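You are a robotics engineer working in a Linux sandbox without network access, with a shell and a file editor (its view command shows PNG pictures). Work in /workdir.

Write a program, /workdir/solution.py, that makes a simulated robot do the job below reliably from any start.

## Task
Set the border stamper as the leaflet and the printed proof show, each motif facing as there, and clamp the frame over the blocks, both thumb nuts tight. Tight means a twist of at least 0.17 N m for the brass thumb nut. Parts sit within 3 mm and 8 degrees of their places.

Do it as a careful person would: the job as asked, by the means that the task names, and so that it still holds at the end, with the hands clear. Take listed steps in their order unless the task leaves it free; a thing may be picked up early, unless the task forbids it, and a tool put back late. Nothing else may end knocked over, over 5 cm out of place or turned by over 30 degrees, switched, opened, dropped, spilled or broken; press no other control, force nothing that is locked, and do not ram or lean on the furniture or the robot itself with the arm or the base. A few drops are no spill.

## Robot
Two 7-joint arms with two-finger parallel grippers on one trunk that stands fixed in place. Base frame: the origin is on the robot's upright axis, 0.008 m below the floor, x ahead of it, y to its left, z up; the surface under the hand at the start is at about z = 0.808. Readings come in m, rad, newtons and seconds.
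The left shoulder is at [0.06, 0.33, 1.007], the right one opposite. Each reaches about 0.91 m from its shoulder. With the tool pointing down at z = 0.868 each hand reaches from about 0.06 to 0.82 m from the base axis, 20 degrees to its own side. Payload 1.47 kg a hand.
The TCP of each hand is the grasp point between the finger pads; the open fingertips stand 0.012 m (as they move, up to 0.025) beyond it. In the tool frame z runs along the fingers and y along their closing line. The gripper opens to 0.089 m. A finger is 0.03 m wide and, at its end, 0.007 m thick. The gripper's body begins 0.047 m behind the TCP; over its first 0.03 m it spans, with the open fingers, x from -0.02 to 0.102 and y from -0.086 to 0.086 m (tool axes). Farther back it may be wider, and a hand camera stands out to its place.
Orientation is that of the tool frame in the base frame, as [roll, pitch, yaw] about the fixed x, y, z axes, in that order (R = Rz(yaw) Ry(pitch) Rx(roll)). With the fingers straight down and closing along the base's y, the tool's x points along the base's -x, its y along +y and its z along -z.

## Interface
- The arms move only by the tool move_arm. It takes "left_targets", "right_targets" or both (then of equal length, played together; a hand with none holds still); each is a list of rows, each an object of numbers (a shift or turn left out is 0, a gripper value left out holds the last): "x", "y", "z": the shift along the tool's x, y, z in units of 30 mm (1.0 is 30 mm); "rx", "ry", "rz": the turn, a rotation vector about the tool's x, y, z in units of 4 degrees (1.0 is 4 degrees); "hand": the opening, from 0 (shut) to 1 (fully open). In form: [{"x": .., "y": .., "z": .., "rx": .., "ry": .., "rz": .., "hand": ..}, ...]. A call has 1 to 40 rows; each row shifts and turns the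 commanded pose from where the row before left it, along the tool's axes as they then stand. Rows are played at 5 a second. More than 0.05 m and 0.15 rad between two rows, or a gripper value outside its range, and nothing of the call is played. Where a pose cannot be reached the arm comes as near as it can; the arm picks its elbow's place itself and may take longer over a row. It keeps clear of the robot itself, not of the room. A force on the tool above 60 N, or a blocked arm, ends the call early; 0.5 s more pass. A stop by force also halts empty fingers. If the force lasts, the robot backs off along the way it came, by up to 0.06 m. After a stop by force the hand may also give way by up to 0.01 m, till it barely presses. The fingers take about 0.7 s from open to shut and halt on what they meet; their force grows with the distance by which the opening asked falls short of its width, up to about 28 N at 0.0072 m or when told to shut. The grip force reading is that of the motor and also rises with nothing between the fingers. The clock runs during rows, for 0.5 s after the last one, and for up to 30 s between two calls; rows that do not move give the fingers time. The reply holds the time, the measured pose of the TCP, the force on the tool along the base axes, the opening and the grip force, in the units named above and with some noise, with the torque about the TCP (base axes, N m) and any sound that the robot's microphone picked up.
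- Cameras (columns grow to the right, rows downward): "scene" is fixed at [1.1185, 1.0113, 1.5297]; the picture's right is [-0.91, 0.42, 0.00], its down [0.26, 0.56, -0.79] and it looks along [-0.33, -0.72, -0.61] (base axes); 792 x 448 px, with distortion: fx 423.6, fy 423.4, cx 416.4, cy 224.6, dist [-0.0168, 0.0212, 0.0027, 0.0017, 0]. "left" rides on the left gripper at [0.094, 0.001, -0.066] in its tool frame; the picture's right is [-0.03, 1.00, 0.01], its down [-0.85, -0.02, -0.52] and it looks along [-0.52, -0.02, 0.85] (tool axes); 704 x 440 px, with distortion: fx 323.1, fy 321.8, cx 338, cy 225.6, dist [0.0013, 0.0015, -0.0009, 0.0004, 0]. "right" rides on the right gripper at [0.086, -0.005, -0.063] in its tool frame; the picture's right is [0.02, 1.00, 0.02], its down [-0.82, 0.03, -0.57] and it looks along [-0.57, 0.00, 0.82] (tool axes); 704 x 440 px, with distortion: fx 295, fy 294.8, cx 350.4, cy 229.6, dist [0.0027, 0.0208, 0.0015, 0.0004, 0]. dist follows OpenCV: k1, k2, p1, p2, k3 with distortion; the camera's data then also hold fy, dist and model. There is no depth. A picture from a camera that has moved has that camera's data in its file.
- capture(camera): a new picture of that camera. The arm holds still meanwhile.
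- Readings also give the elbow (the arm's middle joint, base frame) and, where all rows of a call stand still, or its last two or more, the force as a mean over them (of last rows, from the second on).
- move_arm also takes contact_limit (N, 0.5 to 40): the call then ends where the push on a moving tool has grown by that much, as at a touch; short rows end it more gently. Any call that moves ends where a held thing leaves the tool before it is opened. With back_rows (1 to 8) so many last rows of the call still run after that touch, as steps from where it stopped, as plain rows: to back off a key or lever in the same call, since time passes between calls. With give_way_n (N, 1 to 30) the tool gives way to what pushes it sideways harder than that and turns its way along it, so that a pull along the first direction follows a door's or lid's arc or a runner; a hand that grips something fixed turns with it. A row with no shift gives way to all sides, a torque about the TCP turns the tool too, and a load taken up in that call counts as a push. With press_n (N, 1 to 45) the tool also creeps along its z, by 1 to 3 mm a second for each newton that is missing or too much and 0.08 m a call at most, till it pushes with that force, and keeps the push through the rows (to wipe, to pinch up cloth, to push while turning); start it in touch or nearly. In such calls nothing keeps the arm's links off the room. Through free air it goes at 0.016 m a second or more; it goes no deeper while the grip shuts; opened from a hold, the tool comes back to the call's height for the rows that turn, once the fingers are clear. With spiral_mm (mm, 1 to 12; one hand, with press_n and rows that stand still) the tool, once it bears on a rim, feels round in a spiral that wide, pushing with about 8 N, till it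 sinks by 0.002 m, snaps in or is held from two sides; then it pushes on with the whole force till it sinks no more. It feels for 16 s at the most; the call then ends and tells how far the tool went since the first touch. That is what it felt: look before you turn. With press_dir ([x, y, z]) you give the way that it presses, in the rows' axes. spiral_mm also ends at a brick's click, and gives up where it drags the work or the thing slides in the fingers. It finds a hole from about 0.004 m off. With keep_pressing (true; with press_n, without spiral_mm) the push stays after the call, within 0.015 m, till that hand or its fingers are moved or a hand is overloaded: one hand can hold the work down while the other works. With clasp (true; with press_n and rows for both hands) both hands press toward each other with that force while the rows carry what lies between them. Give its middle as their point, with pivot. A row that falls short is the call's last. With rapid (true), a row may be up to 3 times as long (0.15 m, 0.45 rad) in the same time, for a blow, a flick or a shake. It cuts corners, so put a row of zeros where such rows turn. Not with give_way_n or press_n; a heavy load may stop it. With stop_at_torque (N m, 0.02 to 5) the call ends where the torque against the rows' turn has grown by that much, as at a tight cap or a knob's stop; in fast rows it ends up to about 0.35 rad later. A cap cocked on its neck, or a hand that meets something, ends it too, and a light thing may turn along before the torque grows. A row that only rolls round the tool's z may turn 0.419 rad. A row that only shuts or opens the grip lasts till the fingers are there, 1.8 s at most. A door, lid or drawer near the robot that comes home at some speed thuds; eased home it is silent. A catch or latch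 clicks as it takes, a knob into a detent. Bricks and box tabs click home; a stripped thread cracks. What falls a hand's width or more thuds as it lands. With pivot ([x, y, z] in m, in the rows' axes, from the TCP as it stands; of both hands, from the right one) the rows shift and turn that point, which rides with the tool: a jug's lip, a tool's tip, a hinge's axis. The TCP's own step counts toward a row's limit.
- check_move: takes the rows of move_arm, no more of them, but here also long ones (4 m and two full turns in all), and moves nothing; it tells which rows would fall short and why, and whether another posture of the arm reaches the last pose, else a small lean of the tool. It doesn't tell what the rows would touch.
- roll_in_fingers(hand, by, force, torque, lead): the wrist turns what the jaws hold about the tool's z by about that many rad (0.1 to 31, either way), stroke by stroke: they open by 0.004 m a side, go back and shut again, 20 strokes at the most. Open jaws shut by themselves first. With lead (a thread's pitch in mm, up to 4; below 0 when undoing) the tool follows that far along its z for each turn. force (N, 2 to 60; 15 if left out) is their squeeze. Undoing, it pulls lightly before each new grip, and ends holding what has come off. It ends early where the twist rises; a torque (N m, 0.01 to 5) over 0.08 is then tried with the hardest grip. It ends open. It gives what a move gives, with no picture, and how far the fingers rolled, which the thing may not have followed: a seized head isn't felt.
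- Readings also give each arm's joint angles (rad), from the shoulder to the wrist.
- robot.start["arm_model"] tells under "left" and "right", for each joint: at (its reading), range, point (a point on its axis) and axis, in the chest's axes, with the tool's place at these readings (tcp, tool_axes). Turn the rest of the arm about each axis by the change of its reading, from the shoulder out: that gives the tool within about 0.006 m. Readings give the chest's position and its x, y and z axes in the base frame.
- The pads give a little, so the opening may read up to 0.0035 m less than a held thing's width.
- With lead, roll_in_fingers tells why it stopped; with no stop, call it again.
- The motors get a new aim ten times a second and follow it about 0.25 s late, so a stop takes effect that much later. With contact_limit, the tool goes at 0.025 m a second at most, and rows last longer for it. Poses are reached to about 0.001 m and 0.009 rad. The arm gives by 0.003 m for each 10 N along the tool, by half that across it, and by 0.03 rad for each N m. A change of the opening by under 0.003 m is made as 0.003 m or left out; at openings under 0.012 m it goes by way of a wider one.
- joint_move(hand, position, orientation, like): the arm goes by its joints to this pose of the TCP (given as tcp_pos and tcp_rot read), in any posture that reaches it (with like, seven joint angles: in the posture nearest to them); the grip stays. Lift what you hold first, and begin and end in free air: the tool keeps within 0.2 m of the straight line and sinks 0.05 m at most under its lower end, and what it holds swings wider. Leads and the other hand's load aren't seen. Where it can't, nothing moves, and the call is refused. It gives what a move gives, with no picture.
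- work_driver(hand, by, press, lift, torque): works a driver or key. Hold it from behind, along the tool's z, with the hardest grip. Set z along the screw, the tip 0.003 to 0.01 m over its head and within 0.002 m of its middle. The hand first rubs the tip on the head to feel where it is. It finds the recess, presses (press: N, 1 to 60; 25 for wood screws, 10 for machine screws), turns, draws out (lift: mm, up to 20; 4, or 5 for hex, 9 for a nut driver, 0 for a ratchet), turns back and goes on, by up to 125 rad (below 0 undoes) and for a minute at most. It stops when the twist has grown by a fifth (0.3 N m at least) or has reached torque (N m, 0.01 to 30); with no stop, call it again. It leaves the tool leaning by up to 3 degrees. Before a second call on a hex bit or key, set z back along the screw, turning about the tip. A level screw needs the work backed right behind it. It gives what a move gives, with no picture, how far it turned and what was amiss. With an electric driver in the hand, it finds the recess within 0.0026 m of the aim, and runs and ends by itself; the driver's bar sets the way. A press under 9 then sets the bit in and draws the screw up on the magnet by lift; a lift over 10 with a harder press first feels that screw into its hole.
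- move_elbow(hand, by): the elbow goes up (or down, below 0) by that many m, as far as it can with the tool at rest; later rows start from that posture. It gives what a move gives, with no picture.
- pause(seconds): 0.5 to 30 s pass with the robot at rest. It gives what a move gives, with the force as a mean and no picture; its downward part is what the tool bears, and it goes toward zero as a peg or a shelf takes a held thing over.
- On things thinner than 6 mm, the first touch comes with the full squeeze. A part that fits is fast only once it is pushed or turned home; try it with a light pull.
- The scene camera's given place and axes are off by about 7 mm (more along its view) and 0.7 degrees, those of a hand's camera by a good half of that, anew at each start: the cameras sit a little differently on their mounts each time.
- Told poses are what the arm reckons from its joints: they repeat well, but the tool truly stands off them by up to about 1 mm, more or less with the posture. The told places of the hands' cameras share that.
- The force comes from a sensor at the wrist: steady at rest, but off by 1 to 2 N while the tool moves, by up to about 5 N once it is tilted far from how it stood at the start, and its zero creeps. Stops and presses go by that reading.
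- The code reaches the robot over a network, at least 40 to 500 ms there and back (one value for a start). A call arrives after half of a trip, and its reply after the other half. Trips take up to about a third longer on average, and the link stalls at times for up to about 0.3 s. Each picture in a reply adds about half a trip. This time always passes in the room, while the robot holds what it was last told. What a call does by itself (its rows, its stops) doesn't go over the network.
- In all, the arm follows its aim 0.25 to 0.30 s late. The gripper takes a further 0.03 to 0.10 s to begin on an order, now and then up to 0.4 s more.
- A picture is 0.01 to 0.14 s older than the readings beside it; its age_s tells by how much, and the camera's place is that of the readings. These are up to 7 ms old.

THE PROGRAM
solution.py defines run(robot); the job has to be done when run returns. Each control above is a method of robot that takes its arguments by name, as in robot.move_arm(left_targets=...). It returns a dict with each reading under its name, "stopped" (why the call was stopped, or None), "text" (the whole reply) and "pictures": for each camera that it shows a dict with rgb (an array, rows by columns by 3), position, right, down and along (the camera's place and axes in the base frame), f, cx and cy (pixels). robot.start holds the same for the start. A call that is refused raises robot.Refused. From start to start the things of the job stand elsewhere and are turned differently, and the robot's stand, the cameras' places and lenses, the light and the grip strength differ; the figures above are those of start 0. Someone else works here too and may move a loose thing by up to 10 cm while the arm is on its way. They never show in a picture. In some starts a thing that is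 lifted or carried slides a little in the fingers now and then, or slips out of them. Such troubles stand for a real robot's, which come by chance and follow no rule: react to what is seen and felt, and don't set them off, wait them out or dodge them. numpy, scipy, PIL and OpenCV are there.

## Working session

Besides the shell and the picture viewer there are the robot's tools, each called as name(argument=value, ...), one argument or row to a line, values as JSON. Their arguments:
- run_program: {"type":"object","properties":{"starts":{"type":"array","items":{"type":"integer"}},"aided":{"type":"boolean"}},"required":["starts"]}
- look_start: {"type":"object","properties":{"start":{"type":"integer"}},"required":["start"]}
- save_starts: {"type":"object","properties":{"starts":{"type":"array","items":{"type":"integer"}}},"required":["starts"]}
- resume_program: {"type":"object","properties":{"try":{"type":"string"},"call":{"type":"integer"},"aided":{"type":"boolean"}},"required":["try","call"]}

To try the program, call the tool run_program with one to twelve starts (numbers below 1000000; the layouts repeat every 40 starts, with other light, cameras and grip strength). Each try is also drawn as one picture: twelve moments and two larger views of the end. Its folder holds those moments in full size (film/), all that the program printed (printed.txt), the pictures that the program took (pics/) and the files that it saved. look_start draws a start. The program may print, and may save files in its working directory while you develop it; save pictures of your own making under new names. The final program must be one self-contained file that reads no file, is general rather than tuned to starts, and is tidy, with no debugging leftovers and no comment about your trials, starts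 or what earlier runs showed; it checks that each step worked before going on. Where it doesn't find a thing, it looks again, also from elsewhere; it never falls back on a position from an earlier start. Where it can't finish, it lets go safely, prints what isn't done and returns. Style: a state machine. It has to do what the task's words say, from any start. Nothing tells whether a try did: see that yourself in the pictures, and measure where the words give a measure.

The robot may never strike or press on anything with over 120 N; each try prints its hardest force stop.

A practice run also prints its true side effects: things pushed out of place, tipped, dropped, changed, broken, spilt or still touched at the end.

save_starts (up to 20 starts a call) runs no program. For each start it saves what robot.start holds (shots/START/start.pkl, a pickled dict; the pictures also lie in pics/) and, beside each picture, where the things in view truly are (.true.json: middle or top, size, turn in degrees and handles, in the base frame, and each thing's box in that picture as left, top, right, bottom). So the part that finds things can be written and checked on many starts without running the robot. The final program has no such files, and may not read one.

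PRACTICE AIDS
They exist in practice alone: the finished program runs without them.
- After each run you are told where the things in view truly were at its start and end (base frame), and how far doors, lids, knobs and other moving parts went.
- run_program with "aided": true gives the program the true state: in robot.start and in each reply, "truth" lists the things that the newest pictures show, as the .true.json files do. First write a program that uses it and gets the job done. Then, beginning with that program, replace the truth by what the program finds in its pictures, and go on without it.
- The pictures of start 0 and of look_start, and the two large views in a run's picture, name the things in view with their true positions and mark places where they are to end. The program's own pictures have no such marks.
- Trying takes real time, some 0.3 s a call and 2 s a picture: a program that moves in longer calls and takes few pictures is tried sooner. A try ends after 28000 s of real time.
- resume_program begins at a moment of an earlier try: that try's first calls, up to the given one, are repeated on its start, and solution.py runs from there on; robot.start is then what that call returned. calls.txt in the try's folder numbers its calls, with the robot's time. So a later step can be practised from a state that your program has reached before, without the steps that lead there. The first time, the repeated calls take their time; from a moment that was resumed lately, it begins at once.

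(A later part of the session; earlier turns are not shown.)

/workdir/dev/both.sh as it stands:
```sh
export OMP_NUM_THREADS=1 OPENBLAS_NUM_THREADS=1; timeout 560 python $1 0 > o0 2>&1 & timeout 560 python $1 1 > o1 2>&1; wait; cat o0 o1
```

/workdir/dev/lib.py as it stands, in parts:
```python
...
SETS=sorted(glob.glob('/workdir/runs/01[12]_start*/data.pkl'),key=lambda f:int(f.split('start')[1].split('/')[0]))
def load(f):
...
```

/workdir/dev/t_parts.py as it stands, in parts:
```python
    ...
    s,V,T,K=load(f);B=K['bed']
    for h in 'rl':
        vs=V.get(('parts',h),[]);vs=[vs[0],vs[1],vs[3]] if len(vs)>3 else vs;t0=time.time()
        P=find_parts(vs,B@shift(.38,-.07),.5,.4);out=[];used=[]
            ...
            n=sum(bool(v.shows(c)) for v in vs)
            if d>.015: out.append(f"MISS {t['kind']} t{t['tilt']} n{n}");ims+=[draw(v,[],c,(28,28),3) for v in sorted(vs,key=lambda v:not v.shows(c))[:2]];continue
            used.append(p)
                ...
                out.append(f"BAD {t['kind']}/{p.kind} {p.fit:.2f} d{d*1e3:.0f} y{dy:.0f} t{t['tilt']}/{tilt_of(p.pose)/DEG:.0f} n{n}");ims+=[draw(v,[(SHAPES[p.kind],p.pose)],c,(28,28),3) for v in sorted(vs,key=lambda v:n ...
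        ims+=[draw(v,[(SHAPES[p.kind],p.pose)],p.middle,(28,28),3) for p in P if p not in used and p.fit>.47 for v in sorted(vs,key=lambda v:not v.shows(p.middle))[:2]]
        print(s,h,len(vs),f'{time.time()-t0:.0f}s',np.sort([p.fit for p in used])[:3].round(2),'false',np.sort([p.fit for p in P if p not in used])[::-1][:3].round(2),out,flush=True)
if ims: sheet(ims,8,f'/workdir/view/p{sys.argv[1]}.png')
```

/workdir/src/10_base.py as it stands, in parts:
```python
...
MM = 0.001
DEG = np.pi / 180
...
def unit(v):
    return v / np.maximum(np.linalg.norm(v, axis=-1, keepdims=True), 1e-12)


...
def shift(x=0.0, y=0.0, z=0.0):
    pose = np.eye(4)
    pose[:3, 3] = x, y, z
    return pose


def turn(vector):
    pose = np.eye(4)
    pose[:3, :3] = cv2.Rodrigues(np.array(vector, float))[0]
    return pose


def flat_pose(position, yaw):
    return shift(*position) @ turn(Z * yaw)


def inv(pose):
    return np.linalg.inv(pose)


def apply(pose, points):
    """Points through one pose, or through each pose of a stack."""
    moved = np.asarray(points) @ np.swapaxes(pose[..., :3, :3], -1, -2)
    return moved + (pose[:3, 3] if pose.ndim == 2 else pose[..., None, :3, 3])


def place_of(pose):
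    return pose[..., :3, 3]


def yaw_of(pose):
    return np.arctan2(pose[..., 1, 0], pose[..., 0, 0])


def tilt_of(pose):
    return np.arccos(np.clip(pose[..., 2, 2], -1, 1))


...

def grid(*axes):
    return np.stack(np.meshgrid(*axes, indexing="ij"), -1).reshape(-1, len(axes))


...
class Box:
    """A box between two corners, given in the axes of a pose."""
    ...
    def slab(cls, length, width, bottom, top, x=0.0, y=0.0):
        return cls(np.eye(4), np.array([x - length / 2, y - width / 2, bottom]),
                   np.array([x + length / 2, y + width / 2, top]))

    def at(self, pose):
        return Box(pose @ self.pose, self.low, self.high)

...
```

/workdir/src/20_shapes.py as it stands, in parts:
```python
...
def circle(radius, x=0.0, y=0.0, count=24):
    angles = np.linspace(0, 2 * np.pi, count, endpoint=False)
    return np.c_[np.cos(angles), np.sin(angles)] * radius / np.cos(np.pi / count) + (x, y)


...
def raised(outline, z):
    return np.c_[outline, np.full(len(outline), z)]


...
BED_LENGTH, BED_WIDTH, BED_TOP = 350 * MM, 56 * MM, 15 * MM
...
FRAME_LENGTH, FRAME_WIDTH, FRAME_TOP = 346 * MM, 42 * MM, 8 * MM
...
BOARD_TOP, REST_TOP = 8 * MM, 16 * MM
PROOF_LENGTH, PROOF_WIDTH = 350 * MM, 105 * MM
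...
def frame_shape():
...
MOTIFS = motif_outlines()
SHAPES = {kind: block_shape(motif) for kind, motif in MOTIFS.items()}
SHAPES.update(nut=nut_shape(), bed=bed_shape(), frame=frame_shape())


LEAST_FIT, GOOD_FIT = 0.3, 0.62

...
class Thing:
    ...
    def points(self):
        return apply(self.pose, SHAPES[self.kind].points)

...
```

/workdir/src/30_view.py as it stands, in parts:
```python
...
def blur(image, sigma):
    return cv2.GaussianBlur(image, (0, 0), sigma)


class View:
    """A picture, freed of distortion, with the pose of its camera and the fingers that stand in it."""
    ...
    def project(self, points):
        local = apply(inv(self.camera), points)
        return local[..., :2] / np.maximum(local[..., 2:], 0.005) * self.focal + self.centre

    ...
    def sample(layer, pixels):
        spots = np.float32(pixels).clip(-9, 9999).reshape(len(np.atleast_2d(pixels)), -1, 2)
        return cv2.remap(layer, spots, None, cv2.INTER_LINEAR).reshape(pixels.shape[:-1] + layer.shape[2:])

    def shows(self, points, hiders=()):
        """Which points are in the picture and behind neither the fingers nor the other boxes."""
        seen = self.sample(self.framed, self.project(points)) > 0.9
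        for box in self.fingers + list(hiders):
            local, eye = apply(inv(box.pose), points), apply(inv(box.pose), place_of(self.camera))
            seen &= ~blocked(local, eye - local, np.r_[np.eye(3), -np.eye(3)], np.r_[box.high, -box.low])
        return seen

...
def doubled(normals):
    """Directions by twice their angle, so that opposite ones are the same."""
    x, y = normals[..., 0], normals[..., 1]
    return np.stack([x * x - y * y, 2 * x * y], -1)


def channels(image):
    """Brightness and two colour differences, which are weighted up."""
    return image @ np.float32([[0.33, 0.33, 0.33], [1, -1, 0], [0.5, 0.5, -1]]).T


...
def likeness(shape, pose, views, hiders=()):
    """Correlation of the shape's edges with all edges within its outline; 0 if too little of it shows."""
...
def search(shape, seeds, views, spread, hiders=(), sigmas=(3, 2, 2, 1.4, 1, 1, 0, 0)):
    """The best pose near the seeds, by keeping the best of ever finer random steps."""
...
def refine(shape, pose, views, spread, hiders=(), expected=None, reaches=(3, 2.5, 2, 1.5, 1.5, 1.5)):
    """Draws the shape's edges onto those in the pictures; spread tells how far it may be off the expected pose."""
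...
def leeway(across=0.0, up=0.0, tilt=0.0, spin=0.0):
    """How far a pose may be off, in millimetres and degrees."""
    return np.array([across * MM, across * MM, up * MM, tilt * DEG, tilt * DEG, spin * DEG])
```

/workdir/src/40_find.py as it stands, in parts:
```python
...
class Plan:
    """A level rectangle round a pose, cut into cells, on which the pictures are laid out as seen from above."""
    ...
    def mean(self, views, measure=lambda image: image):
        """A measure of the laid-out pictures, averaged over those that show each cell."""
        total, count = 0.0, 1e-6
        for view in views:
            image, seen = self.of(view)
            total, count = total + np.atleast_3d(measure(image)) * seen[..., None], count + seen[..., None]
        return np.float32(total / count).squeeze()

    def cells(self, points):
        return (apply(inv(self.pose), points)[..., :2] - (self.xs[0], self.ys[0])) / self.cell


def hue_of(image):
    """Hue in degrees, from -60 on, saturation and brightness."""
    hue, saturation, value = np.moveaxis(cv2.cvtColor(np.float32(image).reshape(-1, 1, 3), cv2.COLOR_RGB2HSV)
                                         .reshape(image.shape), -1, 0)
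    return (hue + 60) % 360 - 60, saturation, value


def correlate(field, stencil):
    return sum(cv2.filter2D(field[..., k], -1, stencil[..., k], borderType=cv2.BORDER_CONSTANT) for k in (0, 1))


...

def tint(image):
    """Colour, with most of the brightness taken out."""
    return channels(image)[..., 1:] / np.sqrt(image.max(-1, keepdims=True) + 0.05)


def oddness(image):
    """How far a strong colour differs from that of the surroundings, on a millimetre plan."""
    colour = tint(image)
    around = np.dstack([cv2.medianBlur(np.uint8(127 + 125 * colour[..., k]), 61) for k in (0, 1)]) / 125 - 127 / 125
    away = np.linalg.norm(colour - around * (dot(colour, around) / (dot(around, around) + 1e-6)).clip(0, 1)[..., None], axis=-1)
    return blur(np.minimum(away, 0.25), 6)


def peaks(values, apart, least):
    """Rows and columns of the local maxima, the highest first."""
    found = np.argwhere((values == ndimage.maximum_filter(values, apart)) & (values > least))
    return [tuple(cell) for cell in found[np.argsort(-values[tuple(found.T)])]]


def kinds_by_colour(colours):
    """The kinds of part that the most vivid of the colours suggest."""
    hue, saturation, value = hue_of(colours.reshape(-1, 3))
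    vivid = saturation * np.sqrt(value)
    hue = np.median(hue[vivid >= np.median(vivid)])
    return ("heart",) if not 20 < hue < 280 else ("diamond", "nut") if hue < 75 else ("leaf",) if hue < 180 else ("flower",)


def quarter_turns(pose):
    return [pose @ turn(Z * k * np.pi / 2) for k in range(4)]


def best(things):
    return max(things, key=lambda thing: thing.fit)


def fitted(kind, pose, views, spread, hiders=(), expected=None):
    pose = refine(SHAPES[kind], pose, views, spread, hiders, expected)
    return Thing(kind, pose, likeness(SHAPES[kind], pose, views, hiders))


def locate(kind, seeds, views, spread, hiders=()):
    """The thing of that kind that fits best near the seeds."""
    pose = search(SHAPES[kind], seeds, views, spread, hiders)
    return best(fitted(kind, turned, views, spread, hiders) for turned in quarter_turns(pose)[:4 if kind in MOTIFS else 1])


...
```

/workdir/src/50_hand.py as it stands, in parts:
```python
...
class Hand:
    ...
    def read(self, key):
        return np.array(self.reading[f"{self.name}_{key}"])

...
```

View /workdir/view/a.png

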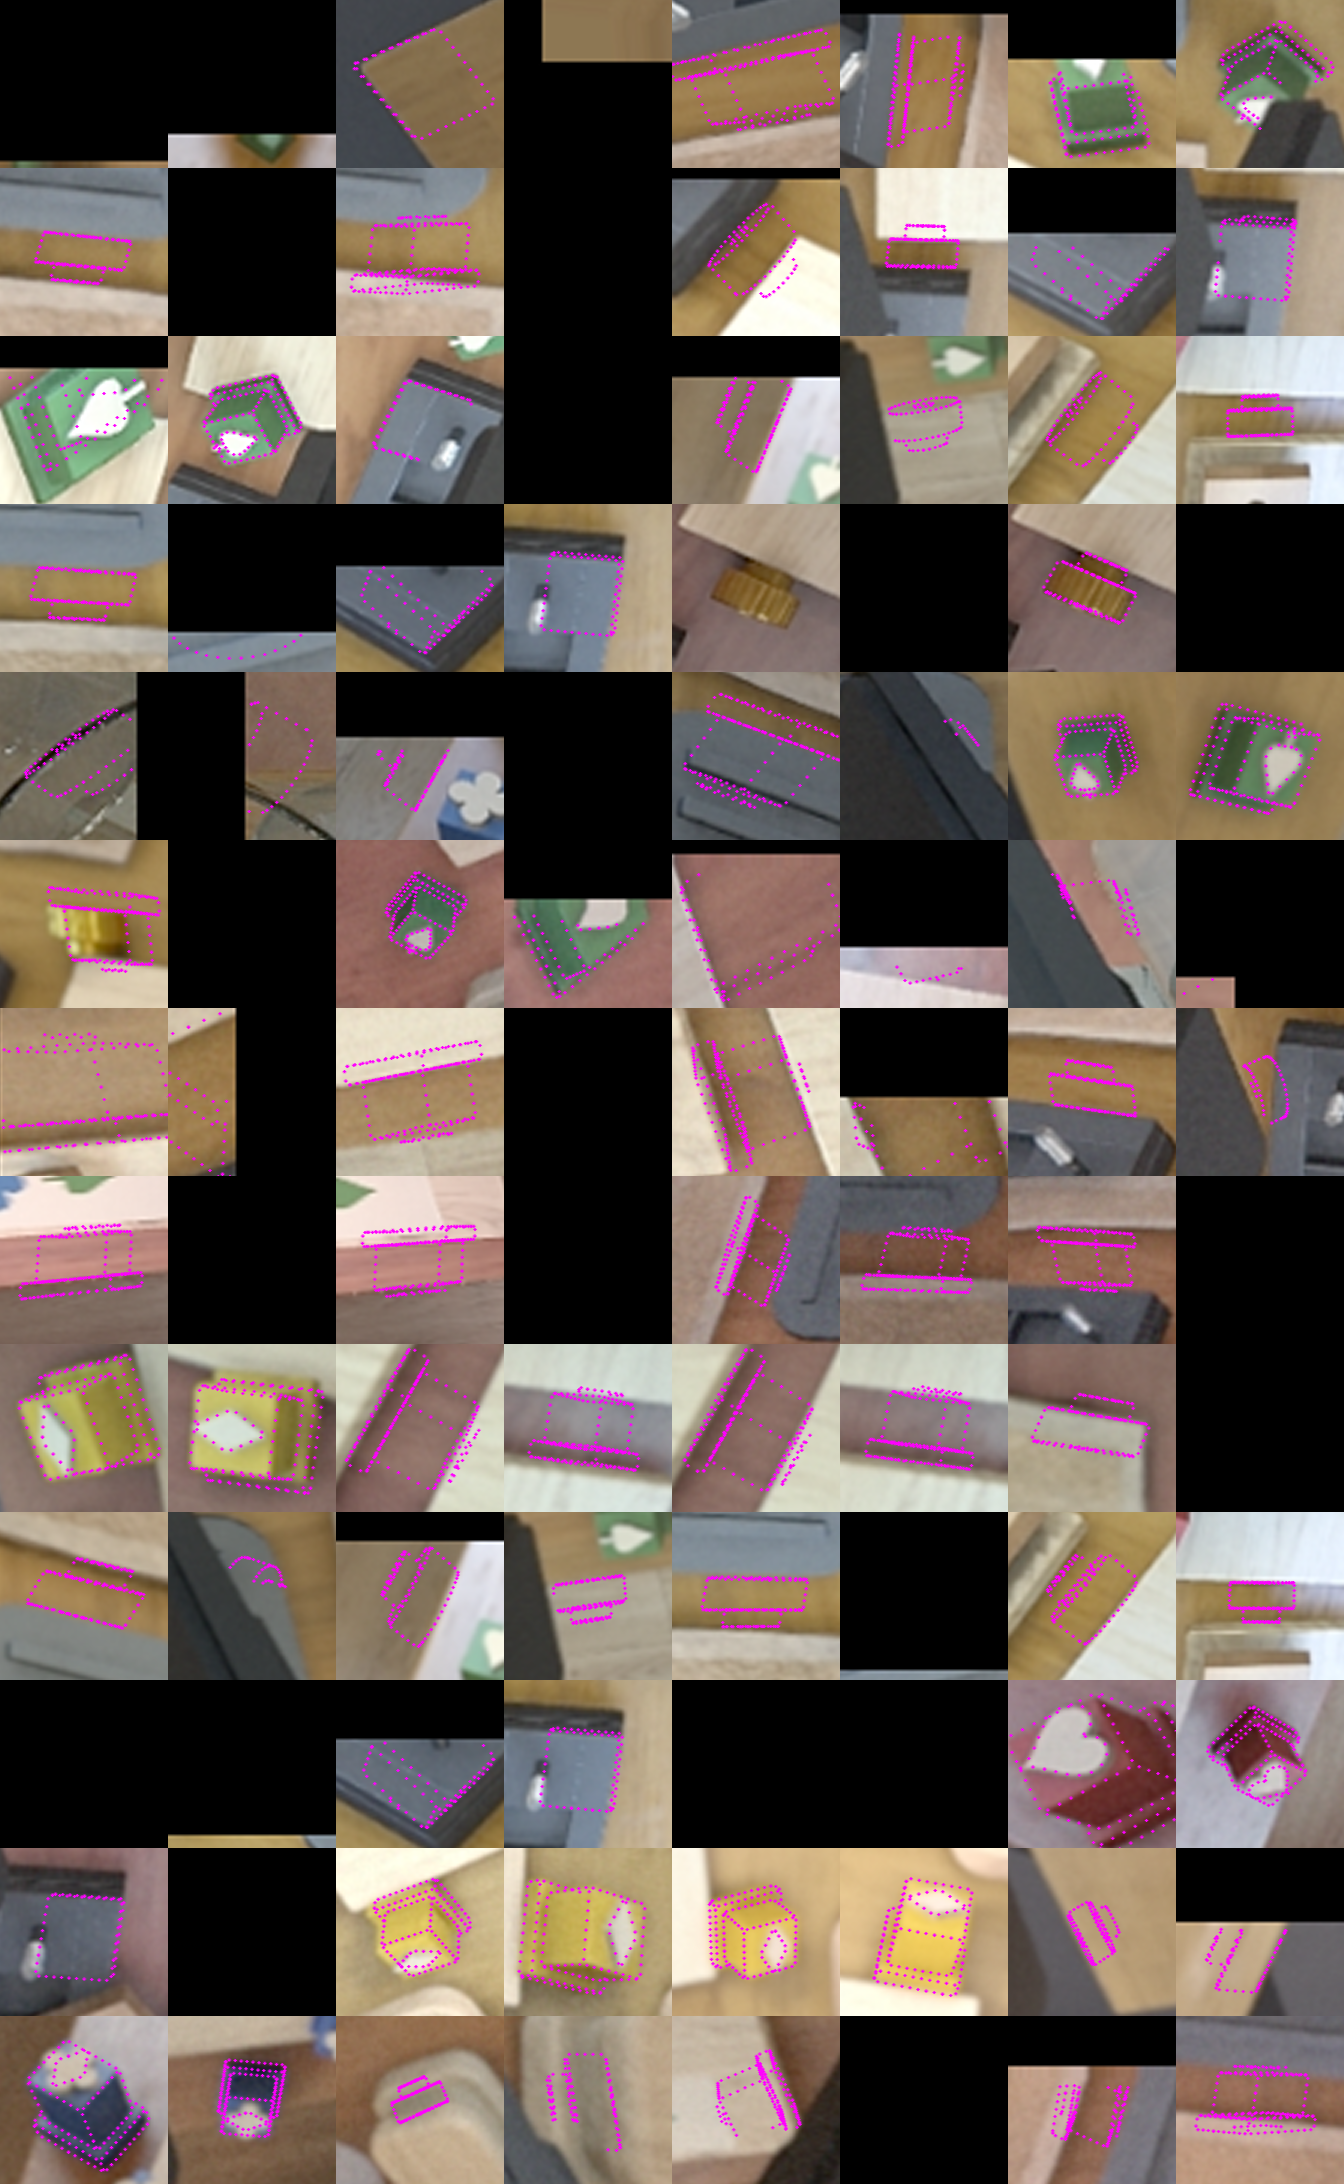

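```bash
cd /workdir; python - <<'E'
s=open('src/40_find.py').read()
a=s.index('def tint(')
s=s[:a]+'''def oddness(image):
    """How far each cell's colour differs from what lies round it in every direction, on a millimetre plan."""
    tint = blur(channels(image)[..., 1:] / np.sqrt(image.max(-1, keepdims=True) + 0.05), 2.5)
    least = np.full(image.shape[:2], 0.2 ** 2, np.float32)
    for way in circle(1, count=16):
        changes = [tint - np.roll(tint, np.int32(way * reach), (0, 1)) for reach in (22, 31, 40)]
        least = np.minimum(least, np.max([change[..., 0] ** 2 + change[..., 1] ** 2 for change in changes], 0))
    return blur(np.sqrt(least), 5)


def peaks(values, apart, least):
    """Rows and columns of the local maxima, the highest first."""
    found = np.argwhere((values == ndimage.maximum_filter(values, apart)) & (values > least))
    return [tuple(cell) for cell in found[np.argsort(-values[tuple(found.T)])]]


def kinds_by_colour(colours):
    """The kinds of part that have these colours; the wood round them is itself reddish or yellowish."""
    hue, saturation, _ = hue_of(colours.reshape(-1, 3))
    for kind in ("leaf", "flower"):
        if np.mean((saturation > 0.15) & (hue > HUES[kind][0]) & (hue < HUES[kind][1])) > 0.25:
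            return [kind]
    hue = np.median(hue[saturation >= np.median(saturation)])
    return ["heart"] * int(hue < 28) + ["diamond", "nut"] * int(hue > 20)


def quarter_turns(pose):
    return [pose @ turn(Z * k * np.pi / 2) for k in range(4)]


def best(things):
    return max(things, key=lambda thing: thing.fit)


def fitted(kind, pose, views, spread, hiders=(), expected=None):
    pose = refine(SHAPES[kind], pose, views, spread, hiders, expected)
    return Thing(kind, pose, likeness(SHAPES[kind], pose, views, hiders))


def locate(kind, seeds, views, spread, hiders=()):
    """The thing of that kind that fits best near the seeds."""
    pose = search(SHAPES[kind], seeds, views, spread, hiders)
    return best(fitted(kind, turned, views, spread, hiders) for turned in quarter_turns(pose)[:4 if kind in MOTIFS else 1])


def identify(spot, kinds, views, table, hiders):
    """The part that fits best at a spot: standing, or failing that lying any way."""
    standing = [flat_pose((*spot[:2], table + z), yaw) for z in (0, BOARD_TOP) for yaw in np.arange(24) * 15 * DEG]
    found = best(locate(kind, standing, views, leeway(4, 2, 2, 6), hiders) for kind in kinds)
    if found.fit < GOOD_FIT or tilt_of(found.pose) > UPRIGHT:
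        for kind, tilts in itertools.product(kinds, ((15, 30), (45, 60), (80, 100), (135, 180))):
            lying = [shift(*spot) @ turn(Z * way) @ turn(Y * tilt) @ turn(Z * spin) @ shift(*-SHAPES[kind].middle)
                     for tilt, way, spin in grid(tilts, np.arange(0, 360, 20), (0, 120, 240)) * DEG]
            part = locate(kind, lying, views, leeway(3, 3, 10, 10), hiders)
            if part.fit > found.fit and -5 * MM < part.points[:, 2].min() - table < 35 * MM:
                found = part
    if tilt_of(found.pose) < UPRIGHT:
        return fitted(found.kind, levelled(found.pose), views, leeway(3, 3, 0, 5), hiders)
    return fitted(found.kind, found.pose, views, leeway(3, 3, 10, 10), hiders)


def views_of(spot, views):
    """Up to four views that show all of a part at the spot; none unless they see it from different sides."""
    views = [view for view in views if view.shows(spot + raised(circle(14 * MM, count=6), 0)).all()]
    views = sorted(views, key=lambda view: np.linalg.norm(place_of(view.camera) - spot))[:4]
    sights = [unit(place_of(view.camera) - spot) for view in views]
    return views if any(a @ b < np.cos(14 * DEG) for a, b in itertools.combinations(sights, 2)) else []


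def find_parts(views, centre, length, width, hiders=()):
    """The blocks and nuts in a rectangle of the table round a pose."""
    plan = Plan(centre @ shift(z=18 * MM), length, width, MM)
    odd = plan.mean(views, oddness)
    parts = []
    for cell in peaks(blur(plan.mean(views, roundness).clip(0, None), 2) + odd, 21, 0.1):
        spot = plan.points[cell]
        showing = odd[cell] > 0.03 and views_of(spot, views)
        if not showing or any(np.linalg.norm(spot - part.middle) < 22 * MM for part in parts):
            continue
        patch = spot + raised(grid(*[np.arange(-9, 10) * MM] * 2), 0)
        kinds = kinds_by_colour(np.array([view.sample(view.image, view.project(patch)) for view in showing]))
        part = identify(spot, kinds, showing, centre[2, 3], hiders)
        part.odd = View.sample(odd, plan.cells(part.middle))
        if part.fit > LEAST_FIT and all(np.linalg.norm(part.middle - other.middle) > 18 * MM for other in parts):
            parts.append(part)
    return parts


def find_long(kind, views, centre, length, width, spread):
    """The bed or the frame, lying any way round with its top in a rectangle round a pose."""
    shape, plan = SHAPES[kind], Plan(centre, length, width, 2 * MM)
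    top = BED_TOP if kind == "bed" else FRAME_TOP
    on_top = abs(shape.points[:, 2] - top) < 0.1 * MM
    field = blur(plan.mean(views[:1], edge_field), 1.0)
    yaws, responses = np.arange(0, np.pi, 2 * DEG), []
    for yaw in yaws:
        stencil = np.zeros((185, 185, 2), np.float32)
        columns, rows, _ = np.rint(apply(turn(Z * yaw), shape.points[on_top]) / plan.cell + 92).astype(int).T
        np.add.at(stencil, (rows, columns), -doubled(apply(turn(Z * yaw), shape.ways[on_top])))
        responses.append(correlate(field, stencil))
    turns = yaws[np.argmax(responses, 0)]
    return best([locate(kind, flat_pose(plan.points[cell] - top * Z, turns[cell]), views, spread)
                 for cell in peaks(np.max(responses, 0), 9, 0)[:6]] or [Thing(kind, centre, 0)])


def find_board(views, guess, least, most):
    """A light board near a pose on the table, between two sizes: its box, and how clear its outline is."""
    plan = Plan(guess @ shift(z=BOARD_TOP), most[0] + 0.25, most[1] + 0.25, MM)
    light = plan.mean(views, lambda image: np.log(image[..., 2] + 0.1))
    along = np.linspace(-0.47, 0.47, 16)
    rim = np.concatenate([(0.5 + 1j * along) * 1j ** side for side in range(4)])
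    outward = np.repeat(1j ** np.arange(4), len(along))
    chance, trials = np.random.default_rng(0), np.r_[0, 0, 0, np.add(least, most) / 2][None]
    for level in range(10):
        steps = chance.normal(size=(2000, 5)) * (0.04, 0.04, 0.12, 0.02, 0.02) * 0.62 ** level
        trials = np.resize(trials, steps.shape) + steps
        trials[:, 3:] = trials[:, 3:].clip(least, most)
        x, y, yaw, length, width = trials.T[..., None]
        reach = max(10 * MM * 0.75 ** level, 2 * MM)
        inner, outer = (x + 1j * y + np.exp(1j * yaw) * (rim.real * length + 1j * rim.imag * width + outward * off)
                        for off in (-reach, reach))
        inner, outer = (View.sample(light, np.dstack([spot.real - plan.xs[0], spot.imag - plan.ys[0]]) / MM)
                        for spot in (inner, outer))
        contrast = (np.tanh((inner - outer) / 0.4) * (inner * outer != 0)).mean(1)
        trials = trials[np.argsort(-contrast)[:30 // (level + 1)]]
    x, y, yaw, length, width = trials[0]
    return Box.slab(length, width, 0, BOARD_TOP).at(guess @ flat_pose((x, y, 0), yaw)), contrast.max()


def read_proof(views, proof):
    """The printed row, from its left end: each motif's kind, and by how many quarter turns it is turned."""
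    plan = Plan(proof.pose @ shift(z=BOARD_TOP), PROOF_LENGTH, PROOF_WIDTH + 20 * MM, 0.5 * MM)
    image = plan.mean(views)
    image = (image / np.percentile(image, 80, axis=(0, 1))).clip(0, 1)
    ink, found = np.float32(np.ptp(image, axis=-1)), []
    for (kind, outline), quarters, size in itertools.product(MOTIFS.items(), range(4), (1.2, 1.3, 1.4)):
        corners = apply(turn(Z * quarters * np.pi / 2), raised(outline, 0))[:, :2] * size / plan.cell + 30
        stencil = cv2.fillPoly(np.zeros((61, 61), np.float32), [np.int32(corners * 16)], 1, shift=4)
        match = cv2.matchTemplate(ink, blur(stencil, 1.5), cv2.TM_CCOEFF_NORMED)
        for row, column in peaks(match, 31, 0.7):
            hue, saturation, _ = hue_of(image[row:row + 61, column:column + 61][stencil > 0].mean(0))
            if saturation > 0.1 and HUES[kind][0] < hue < HUES[kind][1]:
                found.append((match[row, column], plan.xs[column + 30], kind, quarters))
    row = []
    for _, x, kind, quarters in sorted(found, reverse=True):
        if all(abs(x - other[0]) > 18 * MM for other in row):
            row.append((x, kind, quarters, _))
    return [(kind, quarters, _, x) for x, kind, quarters, _ in sorted(row)]


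'''
open('src/40_find.py','w').write(s)
s=open('src/20_shapes.py').read()
s=s.replace("LEAST_FIT, GOOD_FIT = 0.3, 0.62",'HUES = {"heart": (-60, 22), "diamond": (22, 75), "leaf": (75, 180), "flower": (180, 280)}\nLEAST_FIT, GOOD_FIT = 0.3, 0.6\nUPRIGHT = 5 * DEG').replace("frame_shape())\n\n\n","frame_shape())\n")
open('src/20_shapes.py','w').write(s)
s=open('src/10_base.py').read()
s=s.replace('''def grid(''','''def levelled(pose):
    return flat_pose(place_of(pose), yaw_of(pose))


def grid(''')
open('src/10_base.py','w').write(s)
s=open('dev/t_parts.py').read()
s=s.replace("for h in 'rl':","for h in 'ab':").replace("vs=V.get(('parts',h),[]);vs=[vs[0],vs[1],vs[3]] if len(vs)>3 else vs;","vs=V['parts','r']+V['parts','l'] if h=='a' else V['parts','r'];").replace("p.fit>.47","p.fit>.4").replace("np.sort([p.fit for p in P if p not in used])[::-1][:3].round(2)","[f'{p.fit:.2f}/{p.odd:.3f}' for p in P if p not in used],'odd',min(p.odd for p in used).round(3)").replace("if d>.015: out","if d>.015 and not views_of(c,vs): continue\n            if d>.015: out")
open('dev/t_parts.py','w').write(s)
E
cd dev; rm ../view/p?.png; sh both.sh t_parts.py
cat > t_long.py <<'E'
from lib import *
ims=[]
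def err(a,b): return f"{(place_of(inv(b)@a)*1e3).round(1)} {((yaw_of(a)-yaw_of(b))/DEG+90)%180-90:.1f}"
for f in SETS[int(sys.argv[1])::2]:
    s,V,T,K=load(f);B=K['bed'];t0=time.time()
    b=find_long('bed',V['high','l'],shift(.65,.3,.815),.8,1.0,leeway(5,6,0,1));t1=time.time()
    vs=V['bed','l']
    fr=find_long('frame',vs,B@shift(0,-.08,.024),.6,.55,leeway(4,5,2,1));t2=time.time()
    pb,c1=find_board(vs,B@shift(0,-.12),(.35,.105),(.35,.105))
    bb,c2=find_board(V['parts','r'],B@shift(.33,-.07),(.18,.14),(.28,.23));t3=time.time()
    row=read_proof(vs,pb)
    print(s,f'bed {b.fit:.2f}',err(b.pose,B),f'frame {fr.fit:.2f}',err(fr.pose,K['frame']),f'proof {c1:.2f}',err(pb.pose,K['proof']),f'board {c2:.2f}',err(bb.pose,K['board']),((bb.high*2)[:2]-[t for t in T if t['kind']=='board'][0]['size'][:2]).round(3),f'{t1-t0:.0f} {t2-t1:.0f} {t3-t2:.0f} {time.time()-t3:.0f}s')
    print('    ',' '.join(f'{k[0]}{q}:{m:.2f}' for k,q,m,x in row))
E
sh both.sh t_long.py
```

```text
0 a 7 71s [0.63 0.64 0.66] false ['0.32/0.050', '0.39/0.044', '0.67/0.031', '0.33/0.031', '0.31/0.041'] odd 0.102 []
0 b 4 26s [0.66 0.68 0.71] false ['0.34/0.035', '0.43/0.031', '0.34/0.040'] odd 0.102 []
2 a 7 22s [0.59 0.61 0.62] false ['0.33/0.057', '0.32/0.030', '0.40/0.036'] odd 0.086 []
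2 b 4 34s [0.62 0.64 0.67] false ['0.38/0.029', '0.41/0.039', '0.34/0.030', '0.33/0.033'] odd 0.098 ['MISS leaf t0 n3']
7 a 7 74s [0.68 0.71 0.71] false ['0.42/0.045', '0.37/0.000', '0.34/0.000', '0.36/0.049', '0.33/0.045', '0.32/0.044', '0.38/0.040', '0.33/0.050', '0.31/0.041', '0.33/0.049', '0.35/0.026'] odd 0.055 []
7 b 4 30s [0.69 0.7  0.71] false ['0.45/0.070', '0.35/0.052', '0.39/0.038', '0.37/0.020', '0.32/0.026', '0.33/0.041'] odd 0.07 []
8 a 7 51s [0.51 0.53 0.56] false ['0.32/0.031', '0.33/0.040'] odd 0.111 []
8 b 4 36s [0.49 0.49 0.54] false ['0.34/0.047', '0.35/0.037'] odd 0.108 ['BAD flower/flower 0.49 d5 y1 t0/0 n3', 'BAD leaf/leaf 0.49 d7 y-0 t0/0 n3', 'BAD nut/nut 0.54 d12 y-0 t47/49 n2']
12 a 7 65s [0.34 0.65 0.66] false ['0.38/0.049', '0.36/0.042', '0.43/0.000', '0.42/0.035', '0.31/0.030'] odd 0.086 ['BAD nut/nut 0.34 d5 y0 t49/113 n4']
12 b 4 30s [0.5  0.71 0.71] false ['0.45/0.053', '0.45/0.042', '0.32/0.035', '0.45/0.032'] odd 0.089 []
20 a 7 49s [0.5  0.58 0.6 ] false ['0.33/0.041', '0.30/0.000', '0.37/0.070', '0.31/0.042', '0.42/0.030'] odd 0.082 ['BAD leaf/leaf 0.63 d8 y1 t0/0 n6']
20 b 4 28s [0.6  0.62 0.63] false ['0.39/0.040', '0.42/0.041', '0.30/0.045'] odd 0.083 ['BAD leaf/leaf 0.69 d7 y1 t0/0 n3']
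1 a 7 71s [0.51 0.61 0.62] false ['0.35/0.000', '0.38/0.000', '0.37/0.030', '0.34/0.027'] odd 0.103 []
1 b 4 38s [0.56 0.63 0.68] false ['0.50/0.054', '0.36/0.040', '0.37/0.032', '0.34/0.023', '0.35/0.044'] odd 0.092 []
5 a 7 29s [0.7  0.71 0.71] false ['0.42/0.000', '0.31/0.038'] odd 0.135 []
5 b 4 24s [0.69 0.69 0.72] false ['0.40/0.000'] odd 0.124 []
7 a 7 66s [0.66 0.67 0.68] false ['0.38/0.045', '0.41/0.046', '0.33/0.000', '0.35/0.051', '0.32/0.046', '0.32/0.048', '0.37/0.039', '0.34/0.050', '0.31/0.039'] odd 0.055 []
7 b 4 32s [0.67 0.67 0.68] false ['0.39/0.048', '0.42/0.027', '0.38/0.042', '0.35/0.022', '0.31/0.042', '0.31/0.043'] odd 0.071 []
11 a 7 24s [0.65 0.68 0.69] false ['0.42/0.037', '0.36/0.000', '0.31/0.043', '0.35/0.043'] odd 0.07 []
11 b 4 13s [0.67 0.72 0.73] false ['0.33/0.031', '0.41/0.040'] odd 0.134 []
15 a 7 56s [0.58 0.6  0.66] false ['0.42/0.043', '0.32/0.029', '0.35/0.039'] odd 0.07 []
15 b 4 20s [0.6  0.63 0.66] false [] odd 0.068 ['BAD leaf/leaf 0.72 d6 y0 t0/0 n3', 'BAD nut/nut 0.88 d9 y-0 t0/0 n2']
24 a 7 39s [0.67 0.69 0.71] false ['0.45/0.037', '0.33/0.000', '0.44/0.037'] odd 0.101 []
24 b 4 25s [0.68 0.68 0.7 ] false ['0.31/0.146', '0.49/0.033', '0.45/0.019', '0.35/0.030'] odd 0.093 []
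Still running in the background as job /tmp/bash_jobs.1000/a8029ee6f1fe (pid 2510).
```

```bash
sleep 100; tail -n 26 /tmp/bash_jobs.1000/a8029ee6f1fe/stdout; cd /workdir/dev; python -c "
import cv2,numpy as np
cv2.imwrite('../view/a.png',np.vstack([cv2.imread(f'../view/p{i}.png') for i in (0,1)]))"
```

```text
0 bed 0.64 [ 0.8  2.6 -0.3] 0.5 frame 0.13 [  5.5 -11.9  -5.2] -38.0 proof 0.89 [ 1.1  0.7 -0.5] 0.1 board 0.96 [-1.   1.3 -0.5] 0.3 [0.001 0.001] 6 9 0 0s
     l2:0.98 f3:0.98 h0:0.90 d2:0.99 l2:0.98 f3:0.98 l0:0.98
2 bed 0.64 [-2.5 -3.3 -0.4] -0.1 frame 0.11 [-78.    0.3   6.3] 82.8 proof 0.85 [-1.8 -1.7 -0.5] -0.5 board 0.82 [-1.6 -0.6 -0.5] -0.4 [0.    0.001] 5 8 0 0s
     l2:0.96 f3:0.99 l0:0.97 d2:0.99 h0:0.91 d2:0.75 f3:0.97 l0:0.95
7 bed 0.80 [-0.5 -0.5 -1. ] -0.0 frame 0.14 [ 38.5 -14.   -5.8] -35.6 proof 0.54 [-0.8 -0.   0.5] 0.5 board 0.87 [0.2 0.3 0.5] 0.2 [-0.002 -0.001] 5 8 0 0s
     l2:0.98 f3:0.98 l0:0.96 d2:0.99 h0:0.99 d2:0.99 l2:0.98 f3:0.98 l0:0.98
8 bed 0.57 [0.2 0.9 0.3] -0.5 frame 0.07 [-44.1  12.2  18.3] -87.0 proof 0.90 [0.8 0.9 0.5] -0.7 board 0.89 [1.  0.2 0.5] -0.4 [-0.001 -0.001] 5 6 0 0s
     l2:0.94 f3:0.99 l0:0.98 h0:0.86 d2:0.88 l2:0.98 f3:0.98 l0:0.93
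12 bed 0.81 [ 1.6 -1.9 -0.5] -0.2 frame 0.07 [-16.5 -46.3   7. ] -50.8 proof 0.76 [ 0.1 -0.6 -0.5] 0.1 board 0.96 [ 0.4 -1.3 -0.5] -0.0 [ 0. -0.] 3 5 0 0s
     l2:0.93 f3:0.97 l0:0.88 d2:0.95 h0:0.98 d2:0.98 l2:0.98 f3:0.99 l0:0.98
20 bed 0.67 [0.8 1.5 1.1] -0.5 frame 0.02 [80.5 -5.1  6.5] -50.9 proof 0.71 [2.1 1.7 0.5] -0.7 board 0.85 [-1.4  0.4  0. ] -0.2 [-0.    -0.001] 4 7 0 0s
     l2:0.98 f3:0.99 l0:0.98 d2:1.00 h0:0.77 d2:0.73 l2:0.98 f3:0.99 l0:0.98
27 bed 0.68 [-1.4 -2.  -1.2] -0.3 frame 0.14 [  56.2 -110.8    7.7] -10.0 proof 0.73 [-0.  -1.  -0.5] -0.3 board 0.86 [ 0.4 -1.7 -0. ] -0.1 [0.001 0.001] 5 7 0 0s
     l2:0.98 f3:0.99 l0:0.98 d2:1.00 h0:0.99 d2:0.99 d2:0.71
1 bed 0.75 [ 0.5  0.9 -0. ] 0.4 frame 0.07 [-45.4  -0.3   6.7] -44.2 proof 0.69 [-0.1 -0.3 -0.5] 0.0 board 0.88 [ 0.7 -1.1  0. ] -0.0 [-0.001 -0.002] 6 8 0 0s
     l2:0.97 f3:0.98 l0:0.97 d2:0.98 h0:0.99 d2:0.99 l2:0.98 f3:0.98 l0:0.98
5 bed 0.64 [-2.6  0.8  0.6] 0.5 frame 0.15 [-24.5 198.2  -4.7] 34.3 proof 0.87 [-0.8 -0.1 -0.5] -0.1 board 0.94 [-0.7  0.2 -0.5] 0.4 [-0.001 -0.001] 5 7 0 0s
     l2:0.94 f3:0.99 l0:0.97 d2:0.97 h0:0.74 l2:0.96 f3:0.99 l0:0.99
7 bed 0.80 [ 0.2  0.8 -3.6] 0.0 frame 0.13 [-52.7  -5.4   5.8] -36.2 proof 0.61 [ 1.2 -0.   0.5] 0.0 board 0.86 [ 0.1 -0.1  0.5] 0.6 [-0.001 -0.001] 5 8 0 0s
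     l2:0.97 f3:0.98 l0:0.97 d2:0.98 h0:0.99 d2:0.98 l2:0.98 f3:0.99 l0:0.99
11 bed 0.68 [2.  3.6 1.5] -0.2 frame 0.09 [20.2 -1.  13.8] -46.3 proof 0.73 [ 1.8  0.9 -0.5] 0.2 board 0.86 [ 0.6  0.2 -0.5] -0.4 [-0. -0.] 3 6 0 0s
     l2:0.77 d2:0.70 h0:0.95 d2:0.99 l2:0.98 f3:0.99 l0:0.98
15 bed 0.76 [ 0.8  1.8 -0.7] -0.5 frame 0.09 [ 4.9 -0.5 13.6] -40.5 proof 0.60 [0.8 0.6 0.5] -0.5 board 0.86 [-0.6  0.7 -0. ] -0.5 [-0.    -0.001] 4 6 0 0s
     l2:0.97 f3:0.97 l0:0.97 d2:0.98 h0:0.98 d2:0.99 l2:0.97 f3:0.98 l0:0.98
24 bed 0.76 [ 0.6  0.1 -0.5] 0.5 frame 0.17 [-51.2   8.    1. ] -37.6 proof 0.84 [-0.7 -0.3  0.5] 0.2 board 0.86 [ 0.1 -0.5  0.5] 0.0 [-0. -0.] 3 7 0 0s
     d2:0.76 h0:0.98 d2:0.99 l2:0.98 f3:0.98 l0:0.98[ WARN:0@0.010] global loadsave.cpp:275 findDecoder imread_('../view/p0.png'): can't open/read file: check file path/integrity
Traceback (most recent call last):
  File "<string>", line 3, in <module>
    cv2.imwrite('../view/a.png',np.vstack([cv2.imread(f'../view/p{i}.png') for i in (0,1)]))
                                ~~~~~~~~~^^^^^^^^^^^^^^^^^^^^^^^^^^^^^^^^^^^^^^^^^^^^^^^^^^
ValueError: all the input arrays must have same number of dimensions, but the array at index 0 has 2 dimension(s) and the array at index 1 has 3 dimension(s)
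```

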